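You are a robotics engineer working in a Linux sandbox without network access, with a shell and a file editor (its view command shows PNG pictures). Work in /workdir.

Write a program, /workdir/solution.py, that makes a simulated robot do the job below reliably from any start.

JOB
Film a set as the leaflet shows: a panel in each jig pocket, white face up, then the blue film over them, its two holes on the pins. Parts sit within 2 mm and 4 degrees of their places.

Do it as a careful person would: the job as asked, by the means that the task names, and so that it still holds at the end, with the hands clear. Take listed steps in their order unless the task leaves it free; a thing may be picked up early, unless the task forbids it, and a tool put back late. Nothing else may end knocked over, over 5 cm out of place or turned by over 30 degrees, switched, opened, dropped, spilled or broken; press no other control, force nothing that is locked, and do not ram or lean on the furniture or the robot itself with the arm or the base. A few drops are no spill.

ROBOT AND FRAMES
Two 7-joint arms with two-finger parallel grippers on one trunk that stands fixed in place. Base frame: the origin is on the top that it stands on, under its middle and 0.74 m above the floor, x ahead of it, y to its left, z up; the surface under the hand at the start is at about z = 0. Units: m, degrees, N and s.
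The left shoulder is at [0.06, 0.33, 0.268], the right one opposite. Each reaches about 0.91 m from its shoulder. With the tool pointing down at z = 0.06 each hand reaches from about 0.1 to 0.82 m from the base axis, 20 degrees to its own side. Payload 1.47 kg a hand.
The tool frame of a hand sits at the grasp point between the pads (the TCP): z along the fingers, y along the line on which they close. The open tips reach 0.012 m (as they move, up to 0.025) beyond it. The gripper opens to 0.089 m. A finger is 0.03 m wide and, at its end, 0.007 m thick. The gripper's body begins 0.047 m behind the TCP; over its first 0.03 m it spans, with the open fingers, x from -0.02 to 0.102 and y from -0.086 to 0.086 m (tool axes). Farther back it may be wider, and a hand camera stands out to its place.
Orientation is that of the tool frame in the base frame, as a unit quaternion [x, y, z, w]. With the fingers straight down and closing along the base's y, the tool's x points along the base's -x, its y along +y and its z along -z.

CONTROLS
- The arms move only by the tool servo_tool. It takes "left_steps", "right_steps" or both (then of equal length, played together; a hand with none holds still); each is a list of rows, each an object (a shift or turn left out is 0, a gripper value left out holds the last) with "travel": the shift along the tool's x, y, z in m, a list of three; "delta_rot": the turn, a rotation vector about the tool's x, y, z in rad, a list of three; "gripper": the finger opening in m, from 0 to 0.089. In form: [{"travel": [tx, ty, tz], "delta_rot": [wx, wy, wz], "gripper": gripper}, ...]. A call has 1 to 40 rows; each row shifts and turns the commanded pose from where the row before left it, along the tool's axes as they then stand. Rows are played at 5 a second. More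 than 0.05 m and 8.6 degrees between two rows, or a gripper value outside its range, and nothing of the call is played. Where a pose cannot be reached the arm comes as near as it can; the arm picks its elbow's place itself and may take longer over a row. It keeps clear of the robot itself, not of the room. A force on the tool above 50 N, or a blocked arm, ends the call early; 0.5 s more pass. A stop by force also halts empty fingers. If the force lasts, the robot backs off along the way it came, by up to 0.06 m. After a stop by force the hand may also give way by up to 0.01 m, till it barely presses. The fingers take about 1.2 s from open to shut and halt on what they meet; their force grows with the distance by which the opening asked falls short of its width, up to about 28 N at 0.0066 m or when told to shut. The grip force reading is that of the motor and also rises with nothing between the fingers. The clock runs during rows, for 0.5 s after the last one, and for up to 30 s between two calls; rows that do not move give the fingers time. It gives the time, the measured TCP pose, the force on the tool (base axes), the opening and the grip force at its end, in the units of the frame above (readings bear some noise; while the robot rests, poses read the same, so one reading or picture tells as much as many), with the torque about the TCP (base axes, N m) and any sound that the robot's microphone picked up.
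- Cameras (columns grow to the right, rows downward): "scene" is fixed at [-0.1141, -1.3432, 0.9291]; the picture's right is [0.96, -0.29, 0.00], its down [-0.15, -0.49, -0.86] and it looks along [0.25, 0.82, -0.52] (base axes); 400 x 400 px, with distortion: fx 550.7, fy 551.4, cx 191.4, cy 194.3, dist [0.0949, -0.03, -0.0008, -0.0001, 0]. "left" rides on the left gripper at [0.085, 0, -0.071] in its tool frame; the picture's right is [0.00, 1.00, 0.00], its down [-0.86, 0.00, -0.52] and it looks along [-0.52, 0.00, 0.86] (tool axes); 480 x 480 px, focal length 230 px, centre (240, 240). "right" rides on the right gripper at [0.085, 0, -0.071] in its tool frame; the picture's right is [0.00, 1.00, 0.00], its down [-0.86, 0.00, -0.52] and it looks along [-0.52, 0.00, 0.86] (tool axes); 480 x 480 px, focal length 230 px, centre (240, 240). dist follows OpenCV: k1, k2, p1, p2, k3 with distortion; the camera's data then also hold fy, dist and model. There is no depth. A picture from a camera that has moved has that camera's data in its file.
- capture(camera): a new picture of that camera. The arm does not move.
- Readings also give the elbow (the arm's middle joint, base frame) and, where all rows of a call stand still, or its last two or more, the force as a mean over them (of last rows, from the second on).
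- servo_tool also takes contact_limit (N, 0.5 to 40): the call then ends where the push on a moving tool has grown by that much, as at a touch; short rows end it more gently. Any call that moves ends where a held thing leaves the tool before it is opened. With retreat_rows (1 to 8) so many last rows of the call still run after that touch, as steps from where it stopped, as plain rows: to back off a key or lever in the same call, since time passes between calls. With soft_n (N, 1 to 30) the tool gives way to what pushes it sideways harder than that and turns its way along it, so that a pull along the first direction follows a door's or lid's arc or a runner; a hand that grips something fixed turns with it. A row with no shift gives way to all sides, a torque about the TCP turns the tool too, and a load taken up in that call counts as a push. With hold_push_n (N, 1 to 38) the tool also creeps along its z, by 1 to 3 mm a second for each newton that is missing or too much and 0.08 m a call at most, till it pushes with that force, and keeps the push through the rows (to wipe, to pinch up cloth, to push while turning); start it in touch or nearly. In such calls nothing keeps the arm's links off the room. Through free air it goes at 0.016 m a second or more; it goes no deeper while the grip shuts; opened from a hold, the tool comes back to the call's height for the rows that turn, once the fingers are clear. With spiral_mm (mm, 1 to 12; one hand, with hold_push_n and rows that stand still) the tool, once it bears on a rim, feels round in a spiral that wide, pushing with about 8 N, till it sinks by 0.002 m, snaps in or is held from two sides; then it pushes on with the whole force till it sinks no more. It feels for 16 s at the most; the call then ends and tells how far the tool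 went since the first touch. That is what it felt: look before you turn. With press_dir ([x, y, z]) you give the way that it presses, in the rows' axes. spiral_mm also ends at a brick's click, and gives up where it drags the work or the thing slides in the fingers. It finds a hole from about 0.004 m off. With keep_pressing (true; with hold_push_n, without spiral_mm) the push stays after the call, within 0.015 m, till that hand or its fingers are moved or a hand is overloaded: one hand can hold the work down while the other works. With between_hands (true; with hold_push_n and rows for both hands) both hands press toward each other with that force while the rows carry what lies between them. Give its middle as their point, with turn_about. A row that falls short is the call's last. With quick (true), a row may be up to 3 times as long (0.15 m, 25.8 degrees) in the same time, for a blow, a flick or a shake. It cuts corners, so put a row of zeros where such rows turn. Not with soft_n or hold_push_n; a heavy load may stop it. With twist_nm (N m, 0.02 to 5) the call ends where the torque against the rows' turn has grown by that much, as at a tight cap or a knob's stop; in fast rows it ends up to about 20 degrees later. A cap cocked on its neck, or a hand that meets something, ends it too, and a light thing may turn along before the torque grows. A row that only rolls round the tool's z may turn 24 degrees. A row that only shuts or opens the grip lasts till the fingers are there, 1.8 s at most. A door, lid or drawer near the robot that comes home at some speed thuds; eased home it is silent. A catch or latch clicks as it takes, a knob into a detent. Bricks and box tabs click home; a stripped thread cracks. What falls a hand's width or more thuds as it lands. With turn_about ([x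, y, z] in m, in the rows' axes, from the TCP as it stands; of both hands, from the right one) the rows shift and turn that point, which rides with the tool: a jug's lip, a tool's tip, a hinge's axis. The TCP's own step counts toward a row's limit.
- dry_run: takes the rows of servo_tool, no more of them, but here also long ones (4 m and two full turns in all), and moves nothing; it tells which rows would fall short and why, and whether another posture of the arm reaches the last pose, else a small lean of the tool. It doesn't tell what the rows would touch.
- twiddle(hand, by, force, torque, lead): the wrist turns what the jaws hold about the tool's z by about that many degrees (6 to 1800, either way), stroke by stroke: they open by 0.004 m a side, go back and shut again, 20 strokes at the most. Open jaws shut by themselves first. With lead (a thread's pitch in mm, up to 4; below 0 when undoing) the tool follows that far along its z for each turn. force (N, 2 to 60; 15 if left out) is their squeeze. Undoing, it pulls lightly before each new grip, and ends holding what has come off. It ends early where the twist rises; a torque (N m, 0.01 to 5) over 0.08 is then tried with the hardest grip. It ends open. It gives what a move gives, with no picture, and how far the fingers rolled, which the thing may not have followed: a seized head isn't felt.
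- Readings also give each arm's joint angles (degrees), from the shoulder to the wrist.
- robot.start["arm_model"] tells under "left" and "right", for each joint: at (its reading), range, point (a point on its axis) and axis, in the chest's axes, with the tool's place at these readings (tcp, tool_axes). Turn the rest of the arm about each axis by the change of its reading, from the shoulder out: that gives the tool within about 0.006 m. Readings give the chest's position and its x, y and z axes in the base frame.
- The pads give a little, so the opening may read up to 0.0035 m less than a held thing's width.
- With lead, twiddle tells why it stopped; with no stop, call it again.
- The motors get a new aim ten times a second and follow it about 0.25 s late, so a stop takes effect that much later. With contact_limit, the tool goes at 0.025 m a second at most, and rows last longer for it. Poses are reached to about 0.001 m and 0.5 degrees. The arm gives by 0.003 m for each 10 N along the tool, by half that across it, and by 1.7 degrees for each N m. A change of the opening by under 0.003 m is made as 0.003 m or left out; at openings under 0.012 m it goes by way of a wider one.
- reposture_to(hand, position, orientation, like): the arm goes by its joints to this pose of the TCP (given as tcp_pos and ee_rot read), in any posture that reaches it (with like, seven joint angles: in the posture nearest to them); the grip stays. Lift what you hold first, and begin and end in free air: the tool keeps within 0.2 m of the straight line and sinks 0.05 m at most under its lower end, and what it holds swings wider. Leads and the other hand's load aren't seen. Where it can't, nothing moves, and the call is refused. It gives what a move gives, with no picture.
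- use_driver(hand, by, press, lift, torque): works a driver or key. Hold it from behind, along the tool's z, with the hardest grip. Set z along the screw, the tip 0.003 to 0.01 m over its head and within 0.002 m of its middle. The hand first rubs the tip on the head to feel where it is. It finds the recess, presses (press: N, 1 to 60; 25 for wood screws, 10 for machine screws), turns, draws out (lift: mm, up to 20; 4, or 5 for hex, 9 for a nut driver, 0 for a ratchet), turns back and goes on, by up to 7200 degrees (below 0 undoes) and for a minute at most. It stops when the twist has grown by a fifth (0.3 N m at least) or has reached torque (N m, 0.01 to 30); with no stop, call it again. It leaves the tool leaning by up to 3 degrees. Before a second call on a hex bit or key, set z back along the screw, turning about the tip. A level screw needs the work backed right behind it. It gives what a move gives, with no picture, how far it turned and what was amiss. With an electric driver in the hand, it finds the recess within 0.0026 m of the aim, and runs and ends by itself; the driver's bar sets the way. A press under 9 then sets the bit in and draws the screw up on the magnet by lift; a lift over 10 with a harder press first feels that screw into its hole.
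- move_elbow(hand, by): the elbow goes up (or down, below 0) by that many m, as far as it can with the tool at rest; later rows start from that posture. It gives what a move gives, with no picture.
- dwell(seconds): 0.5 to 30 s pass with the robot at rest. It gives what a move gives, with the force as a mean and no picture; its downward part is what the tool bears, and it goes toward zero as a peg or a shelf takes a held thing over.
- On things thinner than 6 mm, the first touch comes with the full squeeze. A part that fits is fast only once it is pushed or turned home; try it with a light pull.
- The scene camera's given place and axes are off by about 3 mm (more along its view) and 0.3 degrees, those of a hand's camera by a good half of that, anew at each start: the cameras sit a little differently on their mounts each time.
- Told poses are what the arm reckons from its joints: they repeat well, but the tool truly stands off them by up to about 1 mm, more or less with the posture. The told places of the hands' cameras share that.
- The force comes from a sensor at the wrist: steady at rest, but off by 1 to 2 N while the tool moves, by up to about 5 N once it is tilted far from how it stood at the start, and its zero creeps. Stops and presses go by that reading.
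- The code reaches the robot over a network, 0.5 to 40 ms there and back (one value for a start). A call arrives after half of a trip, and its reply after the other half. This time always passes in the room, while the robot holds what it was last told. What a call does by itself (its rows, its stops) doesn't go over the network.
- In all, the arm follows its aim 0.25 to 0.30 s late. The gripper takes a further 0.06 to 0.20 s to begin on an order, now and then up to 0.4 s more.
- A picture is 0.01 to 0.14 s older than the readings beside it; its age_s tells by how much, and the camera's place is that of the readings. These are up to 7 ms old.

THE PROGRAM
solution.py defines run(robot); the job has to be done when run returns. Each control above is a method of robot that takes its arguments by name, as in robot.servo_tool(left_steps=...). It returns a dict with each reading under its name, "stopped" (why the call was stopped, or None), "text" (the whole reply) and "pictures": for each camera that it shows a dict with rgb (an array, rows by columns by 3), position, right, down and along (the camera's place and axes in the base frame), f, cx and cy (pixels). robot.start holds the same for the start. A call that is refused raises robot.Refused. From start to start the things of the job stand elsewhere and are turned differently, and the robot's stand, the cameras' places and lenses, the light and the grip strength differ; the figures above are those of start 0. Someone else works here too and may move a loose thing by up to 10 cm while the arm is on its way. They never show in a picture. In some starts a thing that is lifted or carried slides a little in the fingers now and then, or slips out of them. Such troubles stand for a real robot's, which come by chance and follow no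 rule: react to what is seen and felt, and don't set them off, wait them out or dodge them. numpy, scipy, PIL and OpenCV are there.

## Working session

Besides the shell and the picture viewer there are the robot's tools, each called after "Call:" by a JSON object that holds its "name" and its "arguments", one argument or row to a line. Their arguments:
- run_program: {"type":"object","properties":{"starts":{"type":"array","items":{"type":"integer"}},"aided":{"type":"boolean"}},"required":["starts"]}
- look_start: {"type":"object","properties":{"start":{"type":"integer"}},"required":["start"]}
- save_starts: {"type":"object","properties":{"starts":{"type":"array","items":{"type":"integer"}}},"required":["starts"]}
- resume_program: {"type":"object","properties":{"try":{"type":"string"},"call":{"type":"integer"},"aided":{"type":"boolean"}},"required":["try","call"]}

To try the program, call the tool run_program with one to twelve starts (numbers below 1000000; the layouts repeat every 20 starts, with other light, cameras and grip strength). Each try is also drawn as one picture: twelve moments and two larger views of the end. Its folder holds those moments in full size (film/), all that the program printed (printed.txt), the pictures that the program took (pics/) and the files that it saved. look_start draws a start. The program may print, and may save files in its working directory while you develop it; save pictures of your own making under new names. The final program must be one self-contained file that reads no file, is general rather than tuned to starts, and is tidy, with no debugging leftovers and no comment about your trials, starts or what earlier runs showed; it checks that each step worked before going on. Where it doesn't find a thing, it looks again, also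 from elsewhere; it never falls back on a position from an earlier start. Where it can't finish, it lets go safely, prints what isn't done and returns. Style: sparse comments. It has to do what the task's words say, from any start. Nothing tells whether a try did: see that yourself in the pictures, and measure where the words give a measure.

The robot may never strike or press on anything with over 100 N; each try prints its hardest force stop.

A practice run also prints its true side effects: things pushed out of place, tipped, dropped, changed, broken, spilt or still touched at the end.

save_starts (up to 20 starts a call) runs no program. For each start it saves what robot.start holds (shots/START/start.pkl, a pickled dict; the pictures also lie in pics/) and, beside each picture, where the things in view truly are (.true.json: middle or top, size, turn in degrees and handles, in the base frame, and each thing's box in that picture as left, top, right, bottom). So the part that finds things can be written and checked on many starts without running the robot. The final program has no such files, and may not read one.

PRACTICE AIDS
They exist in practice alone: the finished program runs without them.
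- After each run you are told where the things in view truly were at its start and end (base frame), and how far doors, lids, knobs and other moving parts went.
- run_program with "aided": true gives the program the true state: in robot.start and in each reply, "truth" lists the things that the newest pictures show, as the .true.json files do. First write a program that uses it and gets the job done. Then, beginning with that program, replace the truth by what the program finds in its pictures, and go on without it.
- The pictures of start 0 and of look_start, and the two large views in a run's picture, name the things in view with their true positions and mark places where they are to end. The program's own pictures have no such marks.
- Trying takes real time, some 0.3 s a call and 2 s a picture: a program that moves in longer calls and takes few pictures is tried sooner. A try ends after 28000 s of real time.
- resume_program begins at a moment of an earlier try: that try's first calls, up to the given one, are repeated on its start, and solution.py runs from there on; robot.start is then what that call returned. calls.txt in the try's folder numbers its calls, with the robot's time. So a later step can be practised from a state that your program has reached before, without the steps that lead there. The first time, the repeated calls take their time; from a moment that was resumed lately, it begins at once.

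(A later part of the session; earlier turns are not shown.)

```bash
cd /workdir && cat parts/panels.py parts/rec.py parts/setup.py
```

```text
class Unfinished(Exception):
    """The job can't be carried on."""


Grip = namedtuple('Grip', 'hand yaw pitch width cost')
# Tilted, so that only the fingers' corners dip: they fit the gap in a pocket's side.
SIDE_GRIPS = [Grip(hand, yaw, 20, PANEL_WIDTH, cost)
              for hand, yaw, cost in (('left', 90, 0), ('left', -90, 0.5), ('right', -90, 3), ('right', 90, 3))]
# Only for fetching a panel from a place that no side grip reaches.
END_GRIPS = [Grip(hand, yaw, 45, PANEL_LENGTH, 6) for hand in SIDE for yaw in (0, 180)]


def grip_on(panel, grip):
    rot = attitude(panel) * down(grip.yaw, grip.pitch)
    corner = place(panel, turn(grip.yaw).apply([0.00024 * (45 - grip.pitch), 0, -0.0065]))
    return corner - rot.apply([-0.015, 0, tip_reach(grip.width)]), rot


def sits_in(panel, jig, pocket, slack=1.0):
    if panel is None:
        return False
    off = np.abs(attitude(jig).inv().apply(panel[:3] - place(jig, pocket)))
    return off[:2].max() < 0.0008 * slack and abs(wrap(panel[3] - jig[3], 180)) < slack and np.abs(panel[4:]).max() < 1.2 * slack


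class Panels:
    """Puts a panel into each pocket, the far row first."""

    def __init__(self, arms, jig):
        self.arms, self.jig = arms, jig
        self.seated = [False] * len(POCKETS)
        self.misses = []

    def fill(self):
        loose = []
        for _ in range(24):
            loose = loose or self.survey()
            if all(self.seated):
                return
            if not loose:
                break
            index = self.seated.index(False)
            pick, grip = self.choose(loose, np.append(place(self.jig, POCKETS[index]), self.jig[3]))
            panel = loose.pop(pick)
            held = self.take(panel, grip)
            if held is None:
                self.misses.append((panel, grip))
            elif grip in END_GRIPS:
                self.fetch(grip)
            else:
                self.seated[index] = self.seat(grip, held, POCKETS[index])
            if not self.seated[index] or all(self.seated):
                loose = []
        raise Unfinished(f'{self.seated.count(False)} of the pockets have no panel seated, and the film is not on')

    def choose(self, loose, pocket):
        """Which panel to take for a pocket, and how. Those lying on the jig come first."""
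        def cost(panel, grip):
            ends = [panel[:4]] + [pocket] * (grip in SIDE_GRIPS)
            missed = sum(other == grip and np.linalg.norm(where[:2] - panel[:2]) < 0.02 for where, other in self.misses)
            return grip.cost + 3 * missed + sum(self.arms.strain(grip.hand, *grip_on(pose, grip)) for pose in ends)

        def order(pick):
            distance = np.linalg.norm((loose[pick][:2] - pocket[:2]) * [2, 1])
            return distance + (grips[pick] in END_GRIPS) - 2 * (np.abs(loose[pick][:2] - self.jig[:2]).max() < 0.15)

        grips = [min(SIDE_GRIPS + END_GRIPS, key=lambda grip: cost(panel, grip)) for panel in loose]
        pick = min(range(len(loose)), key=order)
        log('choose', mm(loose[pick][:4]).round(), grips[pick], [round(float(cost(loose[pick], g)), 1) for g in SIDE_GRIPS + END_GRIPS])
        return pick, grips[pick]

    def survey(self):
        """Checks that the seated panels are still in, and gives the poses of the others."""
        arms = self.arms
        arms.make_room('left', down(90), 0.08)
        view = arms.look_down('left', self.jig, 0.21, 90, 10)
        jig = self.seen_jig(view)
        fits = [fit_panel(view, np.append(place(jig, pocket), jig[3])) for pocket in POCKETS]
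        self.seated = [done and sits_in(fit, jig, pocket, 3) for done, fit, pocket in zip(self.seated, fits, POCKETS)]
        taken = [fit for fit, done in zip(fits, self.seated) if done]
        loose = []

        def note(panels):
            for panel in panels:
                if panel is not None and all(np.linalg.norm(panel[:2] - other[:2]) > 0.015 for other in taken + loose):
                    loose.append(panel)

        note(fits + spot_panels(view, jig, (0.14, 0.16)))
        for offset, yaw in (((0, 0.26), 90), ((0, 0.12), 45), ((0, 0.38), 90), ((-0.1, 0.1), 135), ((0, -0.12), 90)):
            if len(taken) + len(loose) >= len(POCKETS):
                break
            spot = self.jig[:2] + offset
            note(spot_panels(arms.look_down('left', spot, 0.39, yaw), spot, (0.24, 0.24)))
        log('seated', self.seated, [mm(p[:4]).round() for p in loose])
        return loose

    def seen_jig(self, view, hidden=None):
        fit = fit_jig(view, self.jig, hidden=hidden)
        return fit if fit is not None and np.linalg.norm(fit[:2] - self.jig[:2]) < 0.003 else self.jig

    def holds(self, grip):
        return abs(self.arms.opening(grip.hand) - grip.width) < 0.0025 and self.arms.state[grip.hand + '_gripper_force'] > 4

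    def let_go(self, grip):
        self.arms.grip({grip.hand: grip.width + 0.009})
        self.arms.shift(grip.hand, UP * 0.028, 0.015)

    def take(self, panel, grip):
        """Lifts a panel. Gives its pose in the tool's frame, or None."""
        arms, hand = self.arms, grip.hand
        arms.make_room(hand, grip_on(panel, grip)[1], 0.06)
        if abs(arms.opening(hand) - grip.width - 0.009) > 0.003:
            arms.grip({hand: grip.width + 0.009})
        for _ in range(3):
            position, rot = grip_on(panel[:4], grip)
            position[2] = max(position[2], 0.037) + 0.026
            if arms.aim[hand][0][2] > 0.12:
                arms.swing(hand, np.append(position[:2], arms.aim[hand][0][2]), rot)
            arms.go(hand, position, rot)
            view = arms.look(hand)
            guesses = [panel] + [p for p in spot_panels(view, panel, (0.07, 0.08)) if np.linalg.norm(p[:2] - panel[:2]) < 0.025]
            fit = next((fit for fit in (fit_panel(view, guess, firm=0.05) for guess in guesses) if fit is not None), None)
            log('panel', mm(panel), '->', mm(fit))
            if fit is None or not arms.reached(hand, position):
                return None
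            fit[3] = panel[3] + wrap(fit[3] - panel[3], 180)
            steady = np.linalg.norm(fit[:3] - panel[:3]) < 0.007 and abs(fit[3] - panel[3]) < 5
            panel = fit if np.abs(fit[4:]).max() > 2.5 else fit[:4]
            if steady:
                break
        position, rot = grip_on(panel, grip)
        arms.go(hand, position + UP * 0.011, rot)
        if arms.reached(hand, position + UP * 0.011):
            arms.go(hand, position, rot, 0.001, contact_limit=2.5)
        log('  down', mm(arms.pose(hand)[0] - position), arms.force(hand))
        if np.linalg.norm(arms.pose(hand)[0] - position) < 0.0055:
            arms.grip({hand: grip.width - 0.004})
        if not self.holds(grip):
            self.let_go(grip)
            return None
        position, rot = arms.pose(hand)
        held = pose_of(rot.inv().apply(panel[:3] - position), rot.inv() * attitude(panel))
        arms.shift(hand, UP * (max(0.042, panel[2] + 0.012) - panel[2]), 0.012)
        return held

    def fetch(self, grip):
        """Sets the held panel down a little further the way that the hand leans."""
        lean = self.arms.aim[grip.hand][1].apply(-UP) * [1, 1, 0]
        self.arms.shift(grip.hand, lean * 0.08 / np.linalg.norm(lean), 0.02)
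        self.arms.shift(grip.hand, -UP * 0.045, 0.002, contact_limit=2.0)
        self.let_go(grip)

    def seat(self, grip, held, pocket):
        """Carries the held panel over a pocket, lowers it till it touches and lets go. True if it then sits."""
        arms, jig, hand = self.arms, self.jig, grip.hand
        for height in (0.027, 0.006, 0.006, 0.006):
            rot = attitude(jig) * attitude(held).inv()
            position = place(jig, pocket) - rot.apply(held[:3])
            if self.holds(grip):
                arms.settle({hand: (position + UP * height, rot)}, 0.0005, 1 if height > 0.01 else 4)
            if not self.holds(grip):
                both('  LOST')
                self.let_go(grip)
                return False
            view = arms.look(hand)
            panel = fit_panel(view, pose_of(view.tcp + view.rot.apply(held[:3]), view.rot * attitude(held)), firm=0.3)
            if panel is None:
                both('  no fit in hand')
                continue
            jig = self.seen_jig(view, view.outline(place(panel, box_corners((-0.022, 0.022), (-0.042, 0.042), (0, -0.003)))))
            held = pose_of(view.rot.inv().apply(panel[:3] - view.tcp), view.rot.inv() * attitude(panel))
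            off = panel[:2] - place(jig, pocket)[:2]
            log('  held', mm(held), 'off', mm(off), panel[3:] , 'jig', mm(jig))
            if height < 0.01 and np.abs(off).max() < 0.0007 and abs(panel[3] - jig[3]) < 0.7:
                break
        arms.go(hand, position - UP * 0.003, rot, 0.0005, contact_limit=2.0)
        log('  touch', mm(arms.pose(hand)[0] - position))
        self.let_go(grip)
        view = arms.look(hand)
        jig = self.seen_jig(view)
        panel = fit_panel(view, np.append(place(jig, pocket), jig[3]))
        log('  placed', None if panel is None else (mm(panel[:3] - place(jig, pocket)), panel[3:]), sits_in(panel, jig, pocket))
        return sits_in(panel, jig, pocket)


import pickle, sys
_count = [0]
def _rec(self, hand):
    reply = self.robot.capture(camera=hand)
    pic = reply['pictures'][hand]
    f = sys._getframe(1)
    if f.f_code.co_name == 'look_down': f = f.f_back
    name = f'v{_count[0]:03d}_{hand}_{f.f_code.co_name}'
    _count[0] += 1
    pickle.dump((pic, self.opening(hand), self.mount[hand].copy(), self.pose(hand)), open(name + '.pkl', 'wb'))
    log('  [view]', name, 't=%.0f' % self.state['clock'])
    return View(pic, self.pose(hand), self.opening(hand), self.mount[hand])
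Arms.look = _rec
_play = Arms.play
def _p(self, paths, **options):
    ok = _play(self, paths, **options)
    for hand, path in paths.items():
        err = np.linalg.norm(self.pose(hand)[0] - path[-1][0]); rerr = np.degrees((self.pose(hand)[1].inv() * path[-1][1]).magnitude())
        if (not ok and 'contact_limit' not in options) or (ok and (err > 0.004 or rerr > 2)):
            both('  [short]', hand, mm(path[-1][0]), round(err * 1000, 1), round(rerr, 1), (self.state['stopped'] or ' '.join(l[l.find('('):] for l in self.state['text'].split('\n') if 'out of reach' in l))[:90], self.state[hand + '_joint angles'])
    if not ok and 'contact_limit' in options and 'changed by as much' not in self.state['stopped']: both('  [stop]', self.state['stopped'])
    return ok
Arms.play = _p
np.set_printoptions(suppress=True, precision=2, linewidth=200)
def mm(p): return None if p is None else np.array(p) * ([1000, 1000, 1000, 1, 1, 1][:len(p)])
_log = open('log.txt', 'w')
def log(*a): print(*a, file=_log, flush=True)
VIEWS = False
_n = [0]
def both(*a):
    _n[0] += 1; log(*a)
    if _n[0] <= 4: print(*a)


def find_jig(arms):
    for spot, yaw in (((0.32, -0.03), 0), ((0.32, -0.15), 45), ((0.32, 0.1), 45)):
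        score, jig = spot_jig(arms.look_down('left', spot, 0.42, yaw, 15))
        log('jig', score, mm(jig))
        if score > 0.45:
            return jig
    raise Unfinished('the jig was not found')


def calibrate(arms, hand, jig, yaws):
    """Sets a camera's mount from views of the jig at different turns of the hand, and gives the jig's pose."""
    axes, fits = [], []
    for yaw in yaws:
        view = arms.look_down(hand, jig[:2] + [0.02, 0], 0.18, yaw, 15)
        fit = fit_jig(view, jig, (0.007, 0.004, 0.002))
        log('cal', mm(fit))
        if fit is not None:
            axes.append(view.axes)
            fits.append(fit)
    if len(fits) < 2:
        raise Unfinished('the jig is not clearly seen')
    terms = np.concatenate([np.hstack([np.eye(3)[:, :2], -a.T]) for a in axes])
    solution = np.linalg.lstsq(terms, np.concatenate([fit[:3] for fit in fits]), rcond=None)[0]
    arms.mount[hand] += solution[2:]
    log('mount', mm(solution[2:]), mm(solution[:2]))
    return np.array([*solution[:2], 0, np.mean([fit[3] for fit in fits])])


def find_pin(arms, hand, jig):
    """Where a hand's camera has its pin from the pose in which that hand will hold the film."""
    position, rot = both_tabs(jig + [0, 0, 0.04, 0], SPAN)[hand]
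    arms.swing(hand, position + UP * 0.04, rot, near=-150)
    arms.settle({hand: (position, rot)}, 0.001, 2)
    seen = fit_jig(arms.look(hand), jig)
    log('pin', mm(seen))
    return place(jig if seen is None else seen, HOLE * [1, SIDE[hand], 1])


def do_job(arms):
    for hand in SIDE:
        arms.rise(hand, CLEAR + 0.02)
    for hand in SIDE:
        arms.park(hand)
    jig = find_jig(arms)
    arms.keep_off_leaflet(jig)
    film = Film(arms, jig)
    film.clear_off()
    pins = {}
    for hand in ('right', 'left'):
        arms.park(OTHER[hand])
        film.jig = jig = calibrate(arms, hand, jig, (SIDE[hand] * 90, 0))
        pins[hand] = find_pin(arms, hand, jig)
    pickle.dump((arms.mount, jig, pins), open('state.pkl', 'wb'))
    Panels(arms, jig).fill()
    film.apply(pins)


def run(robot):
    arms = Arms(robot)
    try:
        do_job(arms)
        print('Done: six panels are seated and the film lies on both pins.')
    except Unfinished as reason:
        print('Not done:', reason)
    for hand in SIDE:
        arms.park(hand)
```

```bash
cd /workdir && cat parts/view.py parts/jig.py
```

```text
"""Lays six light panels into the jig's pockets, then the blue film over them on the jig's pins."""
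import itertools
from collections import namedtuple

import cv2
import numpy as np
from scipy.ndimage import gaussian_filter1d
from scipy.optimize import least_squares
from scipy.spatial.transform import Rotation as Rot

UP = np.array([0.0, 0.0, 1.0])
CAMERA_PLACE = np.array([0.085, 0.0, -0.071])
CAMERA_AXES = np.array([[0, 1, 0], [-0.8563, 0, -0.5165], [-0.5165, 0, 0.8563]])


def turn(yaw):
    return Rot.from_euler('z', yaw, degrees=True)


def down(yaw=0.0, pitch=0.0, roll=0.0):
    """Tool orientation with the fingers down; at yaw 0 the camera is on the robot's side."""
    return turn(yaw) * Rot.from_quat([0, 1, 0, 0]) * Rot.from_euler('YX', [pitch, roll], degrees=True)


def wrap(angle, period=360.0):
    return (angle + period / 2) % period - period / 2


def attitude(pose):
    """A pose is (x, y, z, yaw), with two tilts after that if the thing isn't level."""
    return Rot.from_euler('ZYX', [*pose[3:], 0, 0][:3], degrees=True)


def place(pose, points):
    return attitude(pose).apply(points) + np.asarray(pose[:3])


def pose_of(position, rot):
    return np.concatenate([position, rot.as_euler('ZYX', degrees=True)])


def tip_reach(opening):
    """How far the fingertips stand out beyond the TCP."""
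    return np.sqrt(0.0539 ** 2 - (opening / 2 - 0.0095) ** 2) - 0.0287


def box_corners(xs, ys, zs):
    return np.array([[x, y, z] for x in xs for y in ys for z in zs], float)


class View:
    """A hand camera's picture. `mount` is how far the camera truly sits off its told place, in its own axes."""

    def __init__(self, pic, tool, opening, mount):
        self.rgb = np.ascontiguousarray(pic['rgb'][:, :, :3])
        self.grey = self.rgb.min(axis=2).astype(np.float32)
        _, green, blue = cv2.split(cv2.GaussianBlur(self.rgb.astype(np.float32), (0, 0), 0.7))
        self.blue = np.clip((blue - green) / (blue + 10), 0.02, 0.18) / 0.16 - 0.125
        self.f, self.centre = pic['f'], np.array([pic['cx'], pic['cy']]) - 0.5
        self.axes = np.array([pic['right'], pic['down'], pic['along']], float)
        self.pos = pic['position'] + mount @ self.axes
        self.tcp, self.rot = tool
        self.free = self.unhidden(opening)

    def project(self, points):
        local = (np.asarray(points) - self.pos) @ self.axes.T
        return self.centre + self.f * local[..., :2] / np.maximum(local[..., 2:], 1e-4)

    def ray(self, pixel):
        flat = (np.asarray(pixel, float) - self.centre) / self.f
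        return np.concatenate([flat, np.ones_like(flat[..., :1])], axis=-1) @ self.axes

    def on_plane(self, pixel, z):
        ray = self.ray(pixel)
        return self.pos + ray * (z - self.pos[2]) / np.minimum(ray[..., 2:], -1e-3)

    def outline(self, points):
        """Mask of the pixels that the convex hull of some points covers."""
        mask = np.zeros(self.grey.shape, np.uint8)
        hull = cv2.convexHull(np.clip(self.project(points), -5000, 5000).round().astype(np.int32))
        return cv2.fillConvexPoly(mask, hull, 1) > 0

    def unhidden(self, opening):
        half, tip = opening / 2, tip_reach(opening)
        hidden = np.zeros(self.grey.shape, bool)
        hidden[392:] = True
        for side in (-1, 1):
            for ys, zs in (((half - 0.003, half + 0.010), (tip - 0.05, tip + 0.002)),
                           ((half - 0.003, half + 0.016), (tip - 0.05, tip - 0.015)),
                           ((half - 0.003, half + 0.024), (tip - 0.06, tip - 0.035)),
                           ((half, 0.09), (tip - 0.075, tip - 0.055))):
                part = box_corners((-0.017, 0.018), side * np.array(ys), zs)
                hidden |= self.outline(self.tcp + self.rot.apply(part))
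        return (~hidden).astype(np.float32)

    def sample(self, image, points):
        pixels = self.project(points).astype(np.float32)
        return cv2.remap(image, pixels[..., 0], pixels[..., 1], cv2.INTER_LINEAR)


class Grid:
    """A level raster in the base frame: rows run along its x, columns along its y."""

    def __init__(self, pose, half, cell):
        self.pose, self.cell = np.array(pose, float), cell
        self.middle = np.round(np.array(half) / cell)
        rows, cols = np.indices((2 * self.middle + 1).astype(int))
        self.points = self.at(rows.ravel(), cols.ravel()).reshape(*rows.shape, 3)

    def at(self, row, col):
        return place(self.pose, np.stack([row - self.middle[0], col - self.middle[1], 0 * row], axis=-1) * self.cell)


def edge_pixels(view, points, along):
    """Pixels of points on edges, and the picture's direction across each edge."""
    pixels = view.project(points)
    tangent = view.project(points + along * 0.001) - pixels
    return pixels, tangent[:, ::-1] * [1, -1] / (np.linalg.norm(tangent, axis=1, keepdims=True) + 1e-9)


def find_edges(view, image, points, normals, reach, least, free=None):
    """Seeks a fall in brightness along each normal: which have one, its pixel and its direction there."""
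    count = 31
    offsets = np.linspace(-reach, reach, count)
    lines = points[:, None] + normals[:, None] * offsets[None, :, None]
    along = np.cross(normals, UP)[:, None] * 0.0008
    profile = np.mean([view.sample(image, lines + k * along) for k in (-1, 0, 1)], axis=0)
    seen = view.sample(view.free if free is None else free, lines).min(axis=1) > 0.99
    fall = -gaussian_filter1d(profile, 1.5, axis=1, order=1, mode='nearest')
    peak = fall.argmax(axis=1)
    weight = np.maximum(fall - 0.5 * fall.max(axis=1, keepdims=True), 0) + 1e-9
    weight *= np.abs(np.arange(count) - peak[:, None]) <= 6
    found = points + normals * (weight @ offsets / weight.sum(axis=1))[:, None]
    good = seen & (peak > 1) & (peak < count - 2) & (profile[:, :4].mean(axis=1) - profile[:, -4:].mean(axis=1) > least)
    return good, *edge_pixels(view, found, np.cross(normals, UP))


def rectangle_edges(half_x, half_y, margin, spacing):
    """Points along the four sides of a level rectangle, with their outward normals."""
    points, normals = [], []
    for axis, (out, length) in enumerate(((half_x, half_y), (half_y, half_x))):
        for side in (-1, 1):
            for s in np.linspace(margin - length, length - margin, int(2 * (length - margin) / spacing) + 1):
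                point, normal = np.zeros(3), np.zeros(3)
                point[axis], point[1 - axis], normal[axis] = side * out, s, side
                points.append(point)
                normals.append(normal)
    return np.array(points), np.array(normals)


# The jig: x runs away from the robot, z from the table. Each pocket is two lipped blocks.
POCKETS = np.array([[x, y, 0.015] for x in (0.056, 0.0, -0.056) for y in (0.0465, -0.0465)])
PLATE_TOP, FLOOR, LIP = 0.006, 0.012, 0.0144
BLOCK = (0.0225, 0.014)
PANEL_WIDTH, PANEL_LENGTH, FACE = 0.038, 0.077, (0.0179, 0.0374)


def jig_edges():
    points, normals, tops = [], [], []
    for pocket in POCKETS:
        for side in (-1, 1):
            p, n = rectangle_edges(*BLOCK, 0.004, 0.004)
            points.append(p + [pocket[0], pocket[1] + side * 2 * BLOCK[1], 0])
            normals.append(n)
            tops.append(np.where(n[:, 1] == -side, FLOOR, LIP))
    return np.concatenate(points), np.concatenate(normals), np.concatenate(tops)


def match(grid, image, seen, template):
    """Best correlation of a template with the seen part of a raster, and where its middle then lies."""
    def total(values, weights):
        return cv2.filter2D(values * seen, -1, weights.astype(np.float32), borderType=cv2.BORDER_CONSTANT)

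    whole = np.ones_like(template)
    count = np.maximum(total(1, whole), 1)
    mean, level = total(image, whole) / count, total(1, template) / count
    spread = (total(image ** 2, whole) / count - mean ** 2) * (total(1, template ** 2) / count - level ** 2)
    score = (total(image, template) / count - mean * level) / np.sqrt(np.maximum(spread, 1e-4)) * count / whole.size
    row, col = np.unravel_index(score.argmax(), score.shape)
    return score[row, col], grid.at(row, col)


def mosaic(views, grid, channel):
    """Mean of a channel of some views on a raster, and where any of them sees it."""
    weights = [(view.sample(view.free, grid.points) > 0.99).astype(np.float32) for view in views]
    total = sum(view.sample(channel(view), grid.points) * w for view, w in zip(views, weights))
    return total / np.maximum(sum(weights), 1), np.minimum(sum(weights), 1)


def spot_jig(view):
    """Rough pose of the jig from the pattern of its pale blocks, with the score of that pattern."""
    best = (-1, None)
    brightness = np.log(view.rgb[:, :, 2].astype(np.float32) + 20)
    u, v = np.meshgrid(np.arange(-44, 45) * 0.002, np.arange(-48, 49) * 0.002, indexing='ij')
    off_u, off_v = (np.abs(wrap(u, 0.056)), np.abs(np.abs(np.abs(v) - 0.0465) - 0.028))
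    template = 1.0 * ((off_u < BLOCK[0]) & (off_v < BLOCK[1]))
    for yaw in sorted(range(-24, 25, 4), key=abs):
        grid = Grid((0.32, -0.03, FLOOR, yaw), (0.3, 0.45), 0.002)
        image, seen = mosaic([view], grid, lambda view: brightness)
        score, middle = match(grid, image, seen, template)
        if score > best[0]:
            best = (score, np.array([middle[0], middle[1], 0.0, yaw]))
    return best


def fit_jig(view, pose, reaches=(0.003, 0.002), hidden=None):
    """The jig's pose as this view has it, or None."""
    points, normals, tops = jig_edges()
    free = view.free if hidden is None else view.free * ~hidden
    pose = np.array(pose, float)
    for reach in reaches:
        outward = turn(pose[3]).apply(normals)
        facing = ((view.pos - place(pose, points)) * outward).sum(axis=1) > 0
        points[:, 2] = np.where(facing, PLATE_TOP, tops)
        good, pixels, across = find_edges(view, view.grey, place(pose, points), outward, reach, 18, free)
        if min((good & (normals[:, axis] != 0)).sum() for axis in (0, 1)) < 15:
            return None
        fit = least_squares(lambda q: ((view.project(place(q, points[good])) - pixels[good]) * across[good]).sum(axis=1),
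                            pose, loss='cauchy', f_scale=0.4, x_scale=[0.001, 0.001, 0.001, 1])
        pose = fit.x
    return pose if np.median(np.abs(fit.fun)) < 0.6 and abs(pose[2]) < 0.008 else None


def spot_panels(view, middle, half):
    """Poses of the white panel faces in a patch of the table."""
    grid = Grid((middle[0], middle[1], POCKETS[0, 2], 0), half, 0.001)
    image, seen = mosaic([view], grid, lambda view: view.grey)
    found = []
    for level in (0.62, 0.8, 0.9):
        white = ((image > level * np.percentile(image[seen > 0], 99)) & (seen > 0)).astype(np.uint8)
        white = cv2.morphologyEx(white, cv2.MORPH_OPEN, np.ones((5, 5), np.uint8))
        for contour in cv2.findContours(white, cv2.RETR_EXTERNAL, cv2.CHAIN_APPROX_SIMPLE)[0]:
            (col, row), (width, length), angle = cv2.minAreaRect(contour)
            if width > length:
                width, length, angle = length, width, angle + 90
            if 30 < width < 45 and 64 < length < 86 and cv2.contourArea(contour) > 0.85 * width * length:
                pose = np.append(grid.at(row, col), wrap(90 - angle, 180))
                if all(np.linalg.norm(pose[:2] - other[:2]) > 0.02 for other in found):
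                    found.append(pose)
    return found


DEBUG = False
def face_edges(view, points, normals, along, reach):
    """The first step down in brightness on the way out over a panel's rim."""
    step, lag = np.linalg.norm(points.mean(axis=0) - view.pos) / view.f / 3, 10
    offsets = np.arange(-reach - lag * step, reach, step)
    lines = points[:, None] + normals[:, None] * offsets[None, :, None]
    profile = np.mean([view.sample(view.grey, lines + k * 3 * step * along[:, None]) for k in (-1, 0, 1)], axis=0) + 1
    margin = profile[:, lag:] / profile[:, :-lag] - 0.89
    first, rows = (margin < 0).argmax(axis=1), np.arange(len(points))
    before, after = margin[rows, first - 1], margin[rows, first]
    found = points + normals * (offsets[lag + first] + step * after / np.maximum(before - after, 1e-6))[:, None]
    return first > 0, *edge_pixels(view, found, along)


def fit_panel(view, pose, reaches=(0.011, 0.005, 0.003, 0.0015), firm=0.15):
    """Pose of a panel's white face, or None; `firm` weighs the height given, per mm."""
    points, normals = rectangle_edges(*FACE, 0.004, 0.002)
    given = np.array([*pose, 0, 0][:6], float)
    q = np.append(given, 0.0)
    for reach in reaches:
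        rot = attitude(q[:6])
        good, pixels, across = face_edges(view, place(q[:6], points), rot.apply(normals), rot.apply(np.cross(normals, UP)), reach)
        if good.sum() < 30:
            return None

        def misfit(q):
            error = view.project(place(q[:6], points[good] + normals[good] * q[6])) - pixels[good]
            return np.concatenate([(error * across[good]).sum(axis=1),
                                   [(q[2] - given[2]) * 1000 * firm, q[6] * 3000], (q[4:6] - given[4:]) * 0.1])

        fit = least_squares(misfit, q, loss='soft_l1' if reach > 0.004 else 'cauchy', f_scale=0.5,
                            x_scale=[0.001, 0.001, 0.001, 1, 1, 1, 0.001])
        q = fit.x
    close = np.zeros(len(points), bool)
    close[good] = np.abs(fit.fun[:-4]) < 0.9
    sides = sorted(close[(normals == side).all(axis=1)].mean() for side in np.unique(normals, axis=0))
    if DEBUG: print(np.round(sides,2), q[6]*1000)
    middle = view.sample(view.grey, place(q[:6], np.outer(np.linspace(-0.033, 0.033, 12), [0, 1, 0]))[None])
    return q[:6] if sides[0] > 0.15 and sides[1] > 0.4 and middle.min() > 0.62 * middle.max() else None
```

```bash
cd /workdir && cat parts/film.py parts/sheet.py; cat dev.py build.sh
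```

```text
# The film: it has the jig's axes when it lies right, with a tab and a hole at each end.
FILM = (0.080, 0.106)
HOLE = np.array([-0.056, 0.098, 0.0])
RING = 0.006


def end_of(film, side):
    return np.append(place(film, [0, side * FILM[1], 0]), film[3])


def spot_film(views, middle, half):
    """Rough pose of the film, up to half a turn, and how well its shape matches. Glare moves between views."""
    best = (-1, None)
    grid = Grid((middle[0], middle[1], 0.005, 0), (half, half), 0.004)
    seen = [view.sample(view.free, grid.points) > 0.99 for view in views]
    blue = np.max([view.sample(view.blue, grid.points) * free for view, free in zip(views, seen)], axis=0)
    u, v = np.meshgrid(*[np.arange(-38, 39) * 0.004] * 2, indexing='ij')
    for yaw in range(-90, 90, 4):
        cos, sin = np.cos(np.radians(yaw)), np.sin(np.radians(yaw))
        out = np.maximum(np.abs(cos * u + sin * v) - FILM[0], np.abs(cos * v - sin * u) - FILM[1])
        template = np.where(out < 0, 1.0, -1.0 * (out < 0.02)) / (out < 0).sum()
        score = cv2.filter2D(blue, -1, template, borderType=cv2.BORDER_CONSTANT)
        row, col = np.unravel_index(score.argmax(), score.shape)
        if score[row, col] > best[0]:
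            best = (score[row, col], np.append(grid.at(row, col), yaw))
    return best


def fit_outline(views, pose, points, normals, reaches, firm):
    """Fits points of the film's rim to the ends of the blue. Gives the pose and which points agree with it."""
    given, pose = pose[2], np.array(pose, float)
    for reach in reaches:
        edges = [find_edges(view, view.blue, place(pose, points), attitude(pose).apply(normals), reach, 0.3) for view in views]

        def errors(q):
            return [((view.project(place(q, points)) - pixels) * across).sum(axis=1) * good
                    for view, (good, pixels, across) in zip(views, edges)]

        pose = least_squares(lambda q: np.append(errors(q), (q[2] - given) * 1000 * firm), pose,
                             loss='soft_l1' if reach > 0.007 else 'cauchy', x_scale=[0.001, 0.001, 0.001, 1]).x
    return pose, np.any([good & (np.abs(error) < 2.5) for error, (good, _, _) in zip(errors(pose), edges)], axis=0)


def fit_end(views, end, side):
    """Pose of the foot of one tab, from the film's rim around it, or None."""
    points, normals = rectangle_edges(*FILM, 0.006, 0.003)
    points[:, 1] -= side * FILM[1]
    keep = (np.abs(points[:, 1]) < 0.06) & (np.abs(points[:, 0]) > 0.022)
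    pose, agree = fit_outline(views, end, points[keep], normals[keep], (0.009, 0.005), 0.3)
    shares = [agree[normals[keep] @ way > 0.5].mean() for way in ([0, side, 0], [1, 0, 0], [-1, 0, 0])]
    if DEBUG: print(np.round(shares, 2))
    return pose if shares[0] > 0.35 and max(shares[1:]) > 0.35 else None


def spot_ring(view, centre, half):
    """Where near a point a pale ring stands out best from blue all round it, and by how much."""
    grid = Grid((*centre, 0), (half + 0.01, half + 0.01), 0.0005)
    image = view.sample(np.log(view.grey + 20), grid.points)
    u, v = np.meshgrid(*[np.arange(-20, 21) * 0.0005] * 2, indexing='ij')
    radius, sector = np.hypot(u, v), (np.arctan2(v, u) // (np.pi / 3)) % 6
    scores = []
    for k in range(6):
        inner, outer = [(radius > low) & (radius < high) & (sector == k) for low, high in ((0.0035, 0.0055), (0.0068, 0.009))]
        scores.append(cv2.filter2D(image, -1, inner / inner.sum() - outer / outer.sum())[20:-20, 20:-20])
    score = np.sort(scores, axis=0)[:3].mean(axis=0) * (view.sample(view.free, grid.points)[20:-20, 20:-20] > 0.99)
    row, col = np.unravel_index(score.argmax(), score.shape)
    return score[row, col], grid.at(row + 20, col + 20)


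def read_film(views, rough):
    """The film's pose, with its holes' side told apart, or None."""
    film, agree = fit_outline(views, rough, *rectangle_edges(*FILM, 0.008, 0.005), (0.016, 0.008, 0.005), 0.3)
    turns = [film + [0, 0, 0, yaw] for yaw in (0, 180)]
    scores = [sum(max(spot_ring(view, place(pose, HOLE * [1, side, 1]), 0.009)[0] for view in views) for side in (1, -1))
              for pose in turns]
    if DEBUG: print(agree.mean(), scores)
    if agree.mean() < 0.4 or abs(scores[0] - scores[1]) < 0.15:
        return None
    film[3] = wrap(turns[int(scores[1] > scores[0])][3])
    return film


def fit_ring(view, centre):
    """Middle of the white ring round a hole, its depth judged by its width, and how squashed it looks; or None."""
    score, found = spot_ring(view, centre, 0.014)
    angles = np.radians(np.arange(0, 360, 10))
    normals = np.stack([np.cos(angles), np.sin(angles), 0 * angles], axis=1)
    ring = np.append(found, 0.0)

    def rim(q):
        return q[:3] + RING * normals * [1 - q[3], 1, 1]

    for reach in (0.002, 0.0015):
        good, pixels, across = find_edges(view, view.grey, rim(ring), normals, reach, 15)
        if score < 0.15 or good.sum() < 24:
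            return None
        fit = least_squares(lambda q: np.append(((view.project(rim(q)) - pixels) * across).sum(axis=1)[good], (q[2] - centre[2]) * 20),
                            ring, loss='cauchy', f_scale=0.3, x_scale=[0.001, 0.001, 0.001, 0.1])
        ring = fit.x
    return ring if np.median(np.abs(fit.fun)) < 0.22 else None


SURVEY = (('right', (0.42, -0.42), -90), ('right', (0.1, -0.56), -180), ('right', (0.25, -0.2), -45),
          ('right', (0.55, -0.5), -60), ('left', (0.3, 0.1), 45), ('left', (0.3, 0.4), 90))
TAB_GRIP = 0.029  # the TCP over the film's face when it holds a tab
SPAN = 0.2105  # from TCP to TCP with the film taut
PIN_TIP = 0.0236
CARRY = 0.08  # at this height the drooping sides of the spread film clear the pins
SIDE_BY_SIDE = 0.27  # the tray lies so far to the jig's left, the board so far to its right


def both_tabs(film, span):
    return {hand: (place(film, [0, side * span / 2, TAB_GRIP]), down(film[3])) for hand, side in SIDE.items()}


class Film:
    """Both hands' work: the film, held by its tabs, onto the pins."""

    def __init__(self, arms, jig):
        self.arms, self.jig = arms, jig
        self.pose = None

    def locate(self):
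        """Finds the film, looking first where it was last known."""
        arms, views = self.arms, []
        plan, again = list(SURVEY), 2
        if self.pose is not None:
            plan[:0] = self.viewpoints(self.pose)
        while plan:
            hand, spot, yaw = plan.pop(0)
            self.free_the_way(hand)
            views = views[-2:] + [arms.look_down(hand, spot, 0.42, yaw, 15)]
            score, rough = spot_film(views, spot, 0.32)
            self.pose = read_film(views, rough) if score > 0.55 else None
            log('film', round(score, 2), mm(rough), mm(self.pose))
            if self.pose is not None:
                return
            if score > 0.45 and again:
                plan[:0], again = self.viewpoints(rough), again - 1
        raise Unfinished('the film was not found lying flat')

    def viewpoints(self, film):
        hand = 'left' if film[1] > 0 else 'right'
        return [(hand, film[:2], polar(hand, film)[1] + SIDE[hand] * yaw) for yaw in (60, 120)]

    def free_the_way(self, hand):
        self.arms.rise(hand, CLEAR)
        self.arms.park(OTHER[hand])

    def strain_of_both(self, film):
        return excess((abs(wrap(film[3] - self.jig[3])) - 25) / 5) + sum(
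            self.arms.strain(hand, end_of(film, side)[:3], down(film[3]), -150) for hand, side in SIDE.items())

    def covers(self, middle, half):
        points = place(self.pose, box_corners(np.linspace(-FILM[0], FILM[0], 9), np.linspace(-FILM[1], FILM[1], 9), [0]))
        return (np.abs(points[:, :2] - middle) < half).all(axis=1).any()

    def resting_place(self, hand, side, flip, sides, for_both):
        """The best pose beside the jig for laying the film down with that hold on it, and its cost."""
        options = []
        for beside, dx, dy, yaw in itertools.product(sides, (-0.03, 0, 0.02), (-0.03, 0), (-24, -12, 0, 12, 24)):
            goal = self.jig + [dx, beside * (SIDE_BY_SIDE + dy), 0.01, yaw]
            start, end = end_of(goal, -0.6 * side)[:3], end_of(goal, side)[:3]
            near = wrist(hand, end, goal[3] + flip)
            laying = sum(self.arms.strain(hand, position, down(goal[3] + flip), near) for position in (start, end))
            uneven = abs(dx) * 10 + abs(dy) * 10 + abs(yaw) / 30 + 0.3 * (beside > 0)
            options.append((laying + uneven + for_both * self.strain_of_both(goal), goal))
        return min(options, key=lambda option: option[0])

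    def plan_move(self, sides, for_both):
        """The easiest tab, way of holding it and resting place."""
        options = []
        for side, flip in itertools.product((1, -1), (0, 180)):
            cost, goal = self.resting_place('right', side, flip, sides, for_both)
            options.append((cost + self.arms.strain('right', end_of(self.pose, side)[:3], down(self.pose[3] + flip)), side, flip, goal))
        log('  plans', [(round(float(o[0]), 1), o[1], o[2], mm(o[3]).round().tolist()) for o in sorted(options, key=lambda option: option[0])[:1]])
        return min(options, key=lambda option: option[0])[1:]

    def reach_tab(self, hand, side, flip=0, near=None):
        """Brings the open fingers down on both sides of a tab. Gives the pose of its foot, or None."""
        arms, end, views, seen = self.arms, end_of(self.pose, side), [], None
        arms.grip({hand: 0.04})
        arms.swing(hand, np.append(end[:2], max(arms.aim[hand][0][2], 0.15)), down(end[3] + flip), near=near)
        for height, pitch in ((0.11, 0), (0.075, 0), (0.11, -12), (0.11, 12)):
            if seen is None or not pitch:
                arms.go(hand, end[:3] + UP * height, down(end[3] + flip, pitch))
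                views.append(arms.look(hand))
                seen = fit_end(views, end, side)
                log('  end', hand, mm(end), mm(seen))
                end = end if seen is None else seen
        rot = down(end[3] + flip)
        if seen is not None:
            arms.go(hand, end[:3] + UP * 0.06, rot)
        if seen is None or not arms.reached(hand, end[:3] + UP * 0.06):
            return None
        arms.go(hand, end[:3] + UP * 0.012, rot, 0.002, contact_limit=2.0)
        log('  touch', mm(arms.pose(hand)[0] - end[:3]), arms.force(hand))
        end[2] = arms.pose(hand)[0][2] - tip_reach(0.04)
        arms.settle({hand: (end[:3] + UP * TAB_GRIP, rot)}, 0.001, 2)
        return end

    def holds(self, hand):
        return self.arms.opening(hand) > 0.0003

    def let_go(self, *hands):
        arms = self.arms
        arms.grip({hand: 0.022 for hand in hands})
        arms.line({hand: (arms.aim[hand][0] + UP * 0.045, arms.aim[hand][1]) for hand in hands}, 0.015)

    def move(self, sides, for_both):
        """Takes the film by one tab with the right hand and lays it beside the jig."""
        side, flip, goal = self.plan_move(sides, for_both)
        self.free_the_way('right')
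        if self.reach_tab('right', side, flip) is not None:
            self.arms.grip({'right': 0.0})
            if self.holds('right'):
                if self.hang('right', turn(self.pose[3]).apply([0, -side * 0.1, 0])):
                    self.roll_down('right', side, flip, goal)
        self.let_go('right')

    def hang(self, hand, inward):
        """Peels the film off from its held end and draws it back behind the fence."""
        arms = self.arms
        position, rot = arms.aim[hand]
        top = np.append((position + inward)[:2], CLEAR)
        radius = polar(hand, top)[0]
        top[:2] += (top[:2] - SHOULDER[hand]) * (np.clip(radius, 0.23, 0.64) / radius - 1)
        return arms.go(hand, top, rot, 0.012, contact_limit=30) and arms.go(hand, np.array([min(top[0], arms.fence), *top[1:]]), rot, 0.02)

    def roll_down(self, hand, side, flip, goal):
        """Lays the hanging film from its free end on, drawing it straight."""
        arms, yaw = self.arms, goal[3] + flip
        start, end = end_of(goal, -0.6 * side)[:3], end_of(goal, side)[:3]
        if self.holds(hand):
            arms.swing(hand, np.append(start[:2], CLEAR), down(yaw), 0.02, wrist(hand, end, yaw))
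        if self.holds(hand):
            arms.go(hand, start + UP * (TAB_GRIP + 0.215), down(yaw), 0.015)
            arms.go(hand, end_of(goal, 0.8 * side)[:3] + UP * (TAB_GRIP + 0.022), down(yaw), 0.012)
            arms.go(hand, end + UP * (TAB_GRIP + 0.004), down(yaw), 0.003, contact_limit=4.0)
            self.pose = goal
        log('  laid', arms.opening(hand), arms.force(hand), mm(arms.pose(hand)[0] - end))

    def lift(self):
        """Peels the film off with a tab in each hand and brings it, a little slack, over the jig."""
        arms, ends = self.arms, {}
        for hand in SIDE:
            arms.park(hand)
        for hand, side in SIDE.items():
            ends[hand] = self.reach_tab(hand, side, near=-150)
            if ends[hand] is None:
                return self.let_go(*ends)
        arms.grip({hand: 0.0 for hand in SIDE})
        if not all(self.holds(hand) for hand in SIDE):
            return self.let_go(*SIDE)
        middle = (ends['left'] + ends['right']) / 2
        for pose, slack, step in ((middle + [0, 0, 0.05, 0], 0.024, 0.005), ([*middle[:2], CARRY, middle[3]], 0.005, 0.005),
                                  (self.jig + [0, 0, CARRY, 0], 0.005, 0.015)):
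            arms.line(both_tabs(pose, SPAN - slack), step)
            log('  lift', [(arms.opening(hand), arms.force(hand)) for hand in SIDE])
            if not self.keeps_hold():
                return False
        return True

    def keeps_hold(self):
        """True if both tabs are still held; else sets the film down with the hand that has it."""
        held = [hand for hand in SIDE if self.holds(hand)]
        if len(held) == 2:
            return True
        self.let_go(*[hand for hand in SIDE if hand not in held])
        for hand in held:
            side = SIDE[hand]
            self.arms.park(OTHER[hand])
            if self.hang(hand, np.array([0, -side * 0.1, 0])):
                self.roll_down(hand, side, 0, self.resting_place(hand, side, 0, (1, -1), True)[1])
            self.let_go(hand)
        return False

    def see_ring(self, hand, droop):
        """A hand's view of the ring beside its tab, and that ring."""
        view = self.arms.look(hand)
        guess = view.tcp + turn(heading(view.rot)).apply(HOLE * [1, SIDE[hand], 1] - [0, SIDE[hand] * FILM[1], TAB_GRIP + droop])
        return view, fit_ring(view, guess)

    def lay(self, pins):
        """Brings each hole over its pin, feels them on, lowers the film and lets go."""
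        arms = self.arms
        across = turn(self.jig[3]).apply([0, 1, 0])
        shifts = {hand: np.zeros(3) for hand in SIDE}

        def hold_at(height):
            goals = both_tabs(self.jig + [0, 0, height, 0], SPAN)
            arms.settle({hand: (position + shifts[hand], rot) for hand, (position, rot) in goals.items()}, 0.0004, 3)
            return {hand: (arms.pose(hand)[0] - goals[hand][0]) * [1, 1, 0] for hand in SIDE}

        def pull():
            return (arms.force('right') - arms.force('left')) @ across / 2

        idle = pull()
        for _ in range(3):
            reached, worst = hold_at(0.06), 0
            for hand in SIDE:
                view, ring = self.see_ring(hand, 0.012)
                if ring is not None:
                    # A drooping ring swings back along the camera's line of sight as the film flattens.
                    level = view.on_plane(view.project(ring[:3]), view.tcp[2] - TAB_GRIP)
                    off = np.array([level[0], ring[1], 0]) - pins[hand] * [1, 1, 0]
                    shifts[hand], worst = reached[hand] - off + [0.0005, 0, 0], max(worst, np.abs(off).max())
                    log('  ring', hand, mm(ring[:3] - pins[hand]), mm(off), pull() - idle)
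            if worst < 0.0015:
                break
        for _ in range(5):
            hold_at(0.06)
            log('  pull', pull() - idle)
            if pull() - idle > 1.0:
                break
            for hand, side in SIDE.items():
                shifts[hand] += across * side * 0.0004
        for attempt in range(10):
            if not self.keeps_hold():
                return
            reached, threaded = hold_at(0.0185), 0
            for hand in SIDE:
                view, ring = self.see_ring(hand, -0.002)
                log('  pin', hand, None if ring is None else (mm(ring[:3] - pins[hand]), round(ring[3], 3)), pull() - idle)
                if ring is None:
                    shifts[hand] += turn(90 * attempt + 45).apply([0.0015, 0, 0])
                elif ring[2] + 0.1 * ring[3] > PIN_TIP:
                    off = (view.on_plane(view.project(ring[:3]), PIN_TIP) - pins[hand]) * [1, 1, 0]
                    shifts[hand] = reached[hand] - off * (1 + 0.0004 / np.linalg.norm(off))
                else:
                    threaded += 1
            if threaded == 2:
                break
        hold_at(POCKETS[0, 2])
        self.let_go(*SIDE)
        self.pose = self.jig + [0, 0, POCKETS[0, 2], 0]

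    def on_pins(self, pins):
        """True if both rings lie down round their pins, seen at a slant."""
        self.arms.park('right')
        self.arms.rise('left', 0.1)
        doubtful = [place(self.jig, HOLE * [1, side, 1] + [0, 0, 0.0155]) for side in (1, -1)]
        for offset, yaw in (((-0.01, 0), 0), ((-0.04, 0), 20), ((-0.03, 0.02), 45)):
            view = self.arms.look_down('left', self.jig[:2] + offset, 0.17, yaw, 10)
            rings = [fit_ring(view, pin) for pin in doubtful]
            log('  check', [None if r is None else mm(view.on_plane(view.project(r[:3]), p[2]) - p) for r, p in zip(rings, doubtful)])
            doubtful = [pin for pin, ring in zip(doubtful, rings)
                        if ring is None or np.linalg.norm(view.on_plane(view.project(ring[:3]), pin[2]) - pin) > 0.0022]
            if not doubtful:
                return True
        return False

    def clear_off(self):
        """Moves the film aside if it lies on the jig."""
        for _ in range(4):
            self.locate()
            if not self.covers(self.jig[:2], (0.1, 0.125)):
                return
            self.move((-1,), False)
        raise Unfinished('the film could not be taken off the jig, and no panel is in')

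    def apply(self, pins):
        for _ in range(10):
            self.locate()
            log('  strain', self.strain_of_both(self.pose))
            if self.strain_of_both(self.pose) > 6:
                self.move((1, -1), True)
            elif self.lift():
                self.lay(pins)
                if self.on_pins(pins):
                    return
        raise Unfinished('the film is not on the pins')
import pickle,cv2,glob,numpy as np,json
from mont import mont
def L(run,n):
    return pickle.load(open(f'runs/{run}/{n}.pkl','rb'))[0]
def proj(pic,P):
    d=np.asarray(P,float)-pic['position']
    z=d@pic['along']
    return np.stack([pic['cx']+pic['f']*(d@pic['right'])/z,pic['cy']+pic['f']*(d@pic['down'])/z],-1)
def ortho(pic,x0,x1,y0,y1,z,res,grid=0.01):
    xs=np.arange(x1,x0,-res); ys=np.arange(y1,y0,-res)
    X,Y=np.meshgrid(xs,ys,indexing='ij')
    uv=proj(pic,np.stack([X,Y,np.full_like(X,z)],-1)).astype(np.float32)
    im=cv2.remap(np.ascontiguousarray(pic['rgb'][:,:,::-1]),uv[...,0]-.5,uv[...,1]-.5,cv2.INTER_CUBIC)
    if grid:
        for x in np.arange(np.ceil(x0/grid)*grid,x1,grid):
            r=int(round((x1-x)/res)); cv2.line(im,(0,r),(12,r),(0,255,255),1); cv2.putText(im,f'{x*1000:.0f}',(14,r+4),0,.35,(0,255,255))
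            for y in np.arange(np.ceil(y0/grid)*grid,y1,grid):
                c=int(round((y1-y)/res)); im[max(r-1,0):r+1,max(c-1,0):c+1]=(0,0,255)
        for y in np.arange(np.ceil(y0/grid)*grid,y1,grid):
            c=int(round((y1-y)/res)); cv2.line(im,(c,0),(c,12),(0,255,255),1); cv2.putText(im,f'{y*1000:.0f}',(c-10,24),0,.35,(0,255,255))
    return im
from lib import *
np.set_printoptions(suppress=True, precision=2, linewidth=200)
def V(run,n,m=None):
    d=glob.glob(f'runs/{run:03d}_*')[0] if isinstance(run,int) else 'runs/'+run
    t=pickle.load(open(glob.glob(f'{d}/v{n:03d}*.pkl')[0],'rb'))
    R=Rot.from_matrix(np.array([t[0]['right'],t[0]['down'],t[0]['along']]).T@CAMERA_AXES)
    return View(t[0],t[3] if len(t)>3 else (t[0]['position']-R.apply(CAMERA_PLACE),R),t[1],m if m is not None else t[2] if len(t)>2 else np.zeros(3))
def mm(p): return None if p is None else np.array(p) * ([1000, 1000, 1000, 1,1,1][:len(p)])
JIG={0:(.35,-.17),1:(.35,-.02),2:(.35,-.07),3:(.35,-.17),4:(.35,.13),5:(.35,-.17),6:(.35,-.02),7:(.35,.13),8:(.3,-.22),9:(.3,-.07),10:(.3,-.12),11:(.35,.03),12:(.35,-.17),13:(.35,.03),14:(.25,-.02),15:(.35,-.07),16:(.35,.03),17:(.3,-.12),18:(.35,-.17),19:(.25,-.07)}
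def film_truth(s):
    t=[t for t in json.load(open(f'shots/{s%20}/pics/000_scene.true.json'))['things'] if t['name']=='blue tabbed film'][0]
    return np.array([t['centre'][0],t['centre'][1],0,wrap(t['yaw']+90)])
def SV(s,n): return V(f'{11 if s<30 else 12:03d}_start{s}',n)
cat parts/{view,jig,film,motion,rec,panels,sheet,setup}.py $1 > solution.py; cat parts/{view,jig,film,motion}.py > lib.py; python -c "import solution"
```

```bash
cd /workdir && cut -c1-220 runs/022_start14/log.txt | tail -60
```

```text
panel [250.22  27.06  15.81  -0.67   0.96   0.17] -> [249.9   27.01  15.41  -0.6    0.1   -0.04]
  down [-0.09  0.23 -0.93] [ 0.2  0.6 -0.2]
  [view] v034_left_seat t=166
  no fit in hand
  [view] v035_left_seat t=167
  no fit in hand
  [view] v036_left_seat t=168
  no fit in hand
  [view] v037_left_seat t=168
  no fit in hand
  touch [ 0.22 -0.77  0.61]
  [view] v038_left_seat t=174
  placed (array([ 0.47, -0.02,  0.77]), array([-0.09,  0.49,  0.39])) True
choose [253. 298.  15.   0.] Grip(hand='left', yaw=-90, pitch=20, width=0.038, cost=0.5) [5.7, 2.4, 3.0, 13.7, 6.0, 85.7, 14.6, 6.0]
  [view] v039_left_take t=177
panel [253.18 297.58  15.     0.  ] -> [253.41 295.86  12.46  -1.42   0.75  -1.25]
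  down [0.09 0.38 0.22] [ 0.3  0.8 -0.3]
  [view] v040_left_seat t=187
  no fit in hand
  [view] v041_left_seat t=187
  no fit in hand
  [view] v042_left_seat t=188
  no fit in hand
  [view] v043_left_seat t=191
  no fit in hand
  touch [-0.17 -1.43 -1.94]
  [view] v044_left_seat t=197
  placed (array([0.16, 0.26, 0.03]), array([ 0.13, -0.22,  0.65])) True
choose [190. 299.  15.  -1.] Grip(hand='right', yaw=-90, pitch=20, width=0.038, cost=3) [26.9, 17.5, 7.9, 15.8, 14.3, 79.5, 17.7, 11.2]
  [short] right [190.17 298.35  63.  ] 185.9 0.2 (row 3: the arm would meet the other arm; short by 0.032 m and 0.0 degrees) [-48.6, -40.8, 106.7, 92.8, 53.2, 61.2, -41.0]
  [view] v045_right_take t=214
panel [190.17 298.58  15.    -1.22] -> [189.7  298.61  14.41  -0.81  -0.47   0.49]
  [view] v046_left_survey t=223
  [view] v047_left_survey t=225
seated [np.True_, np.True_, np.True_, np.True_, False, False] [array([319., 295.,  15.,   4.]), array([191., 299.,  15.,   0.])]
choose [319. 295.  15.   4.] Grip(hand='left', yaw=90, pitch=20, width=0.038, cost=0) [0.3, 0.7, 3.2, 17.7, 6.3, 49.7, 25.2, 6.4]
  [view] v048_left_take t=229
panel [319.48 295.19  15.     3.5 ] -> [319.24 295.    15.25   3.54   0.38  -0.07]
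  down [0.17 0.56 0.64] [0.2 0.1 0.3]
  [short] left [194.28  27.96  64.05] 256.6 3.1 (row 2: the arm would meet the robot's body; short by 0.035 m and 0.0 degrees) [-117.7, 88.6, 92.3, 168.2, -75.2, 72.9, -38.3]
  [view] v049_left_seat t=237
  no fit in hand
  [short] left [194.28  27.96  43.05] 257.5 3.1 (row 1: the arm would meet the robot's body; short by 0.037 m and 0.0 degrees) [-117.7, 88.6, 92.3, 168.2, -75.2, 72.9, -38.3]
  [short] left [194.28  27.96  43.05] 257.5 3.1 (row 1: the arm would meet the robot's body; short by 0.037 m and 0.0 degrees) [-117.7, 88.6, 92.3, 168.2, -75.2, 72.9, -38.3]
  [short] left [194.28  27.96  43.05] 257.5 3.1 (row 1: the arm would meet the robot's body; short by 0.037 m and 0.0 degrees) [-117.7, 88.6, 92.3, 168.2, -75.2, 72.9, -38.3]
  [short] left [194.28  27.96  43.05] 257.5 3.1 (row 1: the arm would meet the robot's body; short by 0.037 m and 0.0 degrees) [-117.7, 88.6, 92.3, 168.2, -75.2, 72.9, -38.3]
  [view] v050_left_seat t=240
  no fit in hand
  [short] left [194.28  27.96  43.05] 257.5 3.1 (row 1: the arm would meet the robot's body; short by 0.037 m and 0.0 degrees) [-117.7, 88.6, 92.3, 168.2, -75.2, 72.9, -38.3]
  [short] left [194.28  27.96  43.05] 257.5 3.1 (row 1: the arm would meet the robot's body; short by 0.037 m and 0.0 degrees) [-117.7, 88.6, 92.3, 168.2, -75.2, 72.9, -38.3]
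  [short] left [194.28  27.96  43.05] 257.5 3.1 (row 1: the arm would meet the robot's body; short by 0.037 m and 0.0 degrees) [-117.7, 88.6, 92.3, 168.2, -75.2, 72.9, -38.3]
  [short] left [194.28  27.96  43.05] 257.5 3.1 (row 1: the arm would meet the robot's body; short by 0.037 m and 0.0 degrees) [-117.7, 88.6, 92.3, 168.2, -75.2, 72.9, -38.3]
  [view] v051_left_seat t=243
  no fit in hand
  [short] left [194.28  27.96  43.05] 257.5 3.1 (row 1: the arm would meet the robot's body; short by 0.037 m and 0.0 degrees) [-117.7, 88.6, 92.3, 168.2, -75.2, 72.9, -38.3]
  [short] left [194.28  27.96  43.05] 257.5 3.1 (row 1: the arm would meet the robot's body; short by 0.037 m and 0.0 degrees) [-117.7, 88.6, 92.3, 168.2, -75.2, 72.9, -38.3]
  [short] left [194.28  27.96  43.05] 257.5 3.1 (row 1: the arm would meet the robot's body; short by 0.037 m and 0.0 degrees) [-117.7, 88.6, 92.3, 168.2, -75.2, 72.9, -38.3]
  [short] left [194.28  27.96  43.05] 257.5 3.1 (row 1: the arm would meet the robot's body; short by 0.037 m and 0.0 degrees) [-117.7, 88.6, 92.3, 168.2, -75.2, 72.9, -38.3]
  [view] v052_left_seat t=246
  no fit in hand
```

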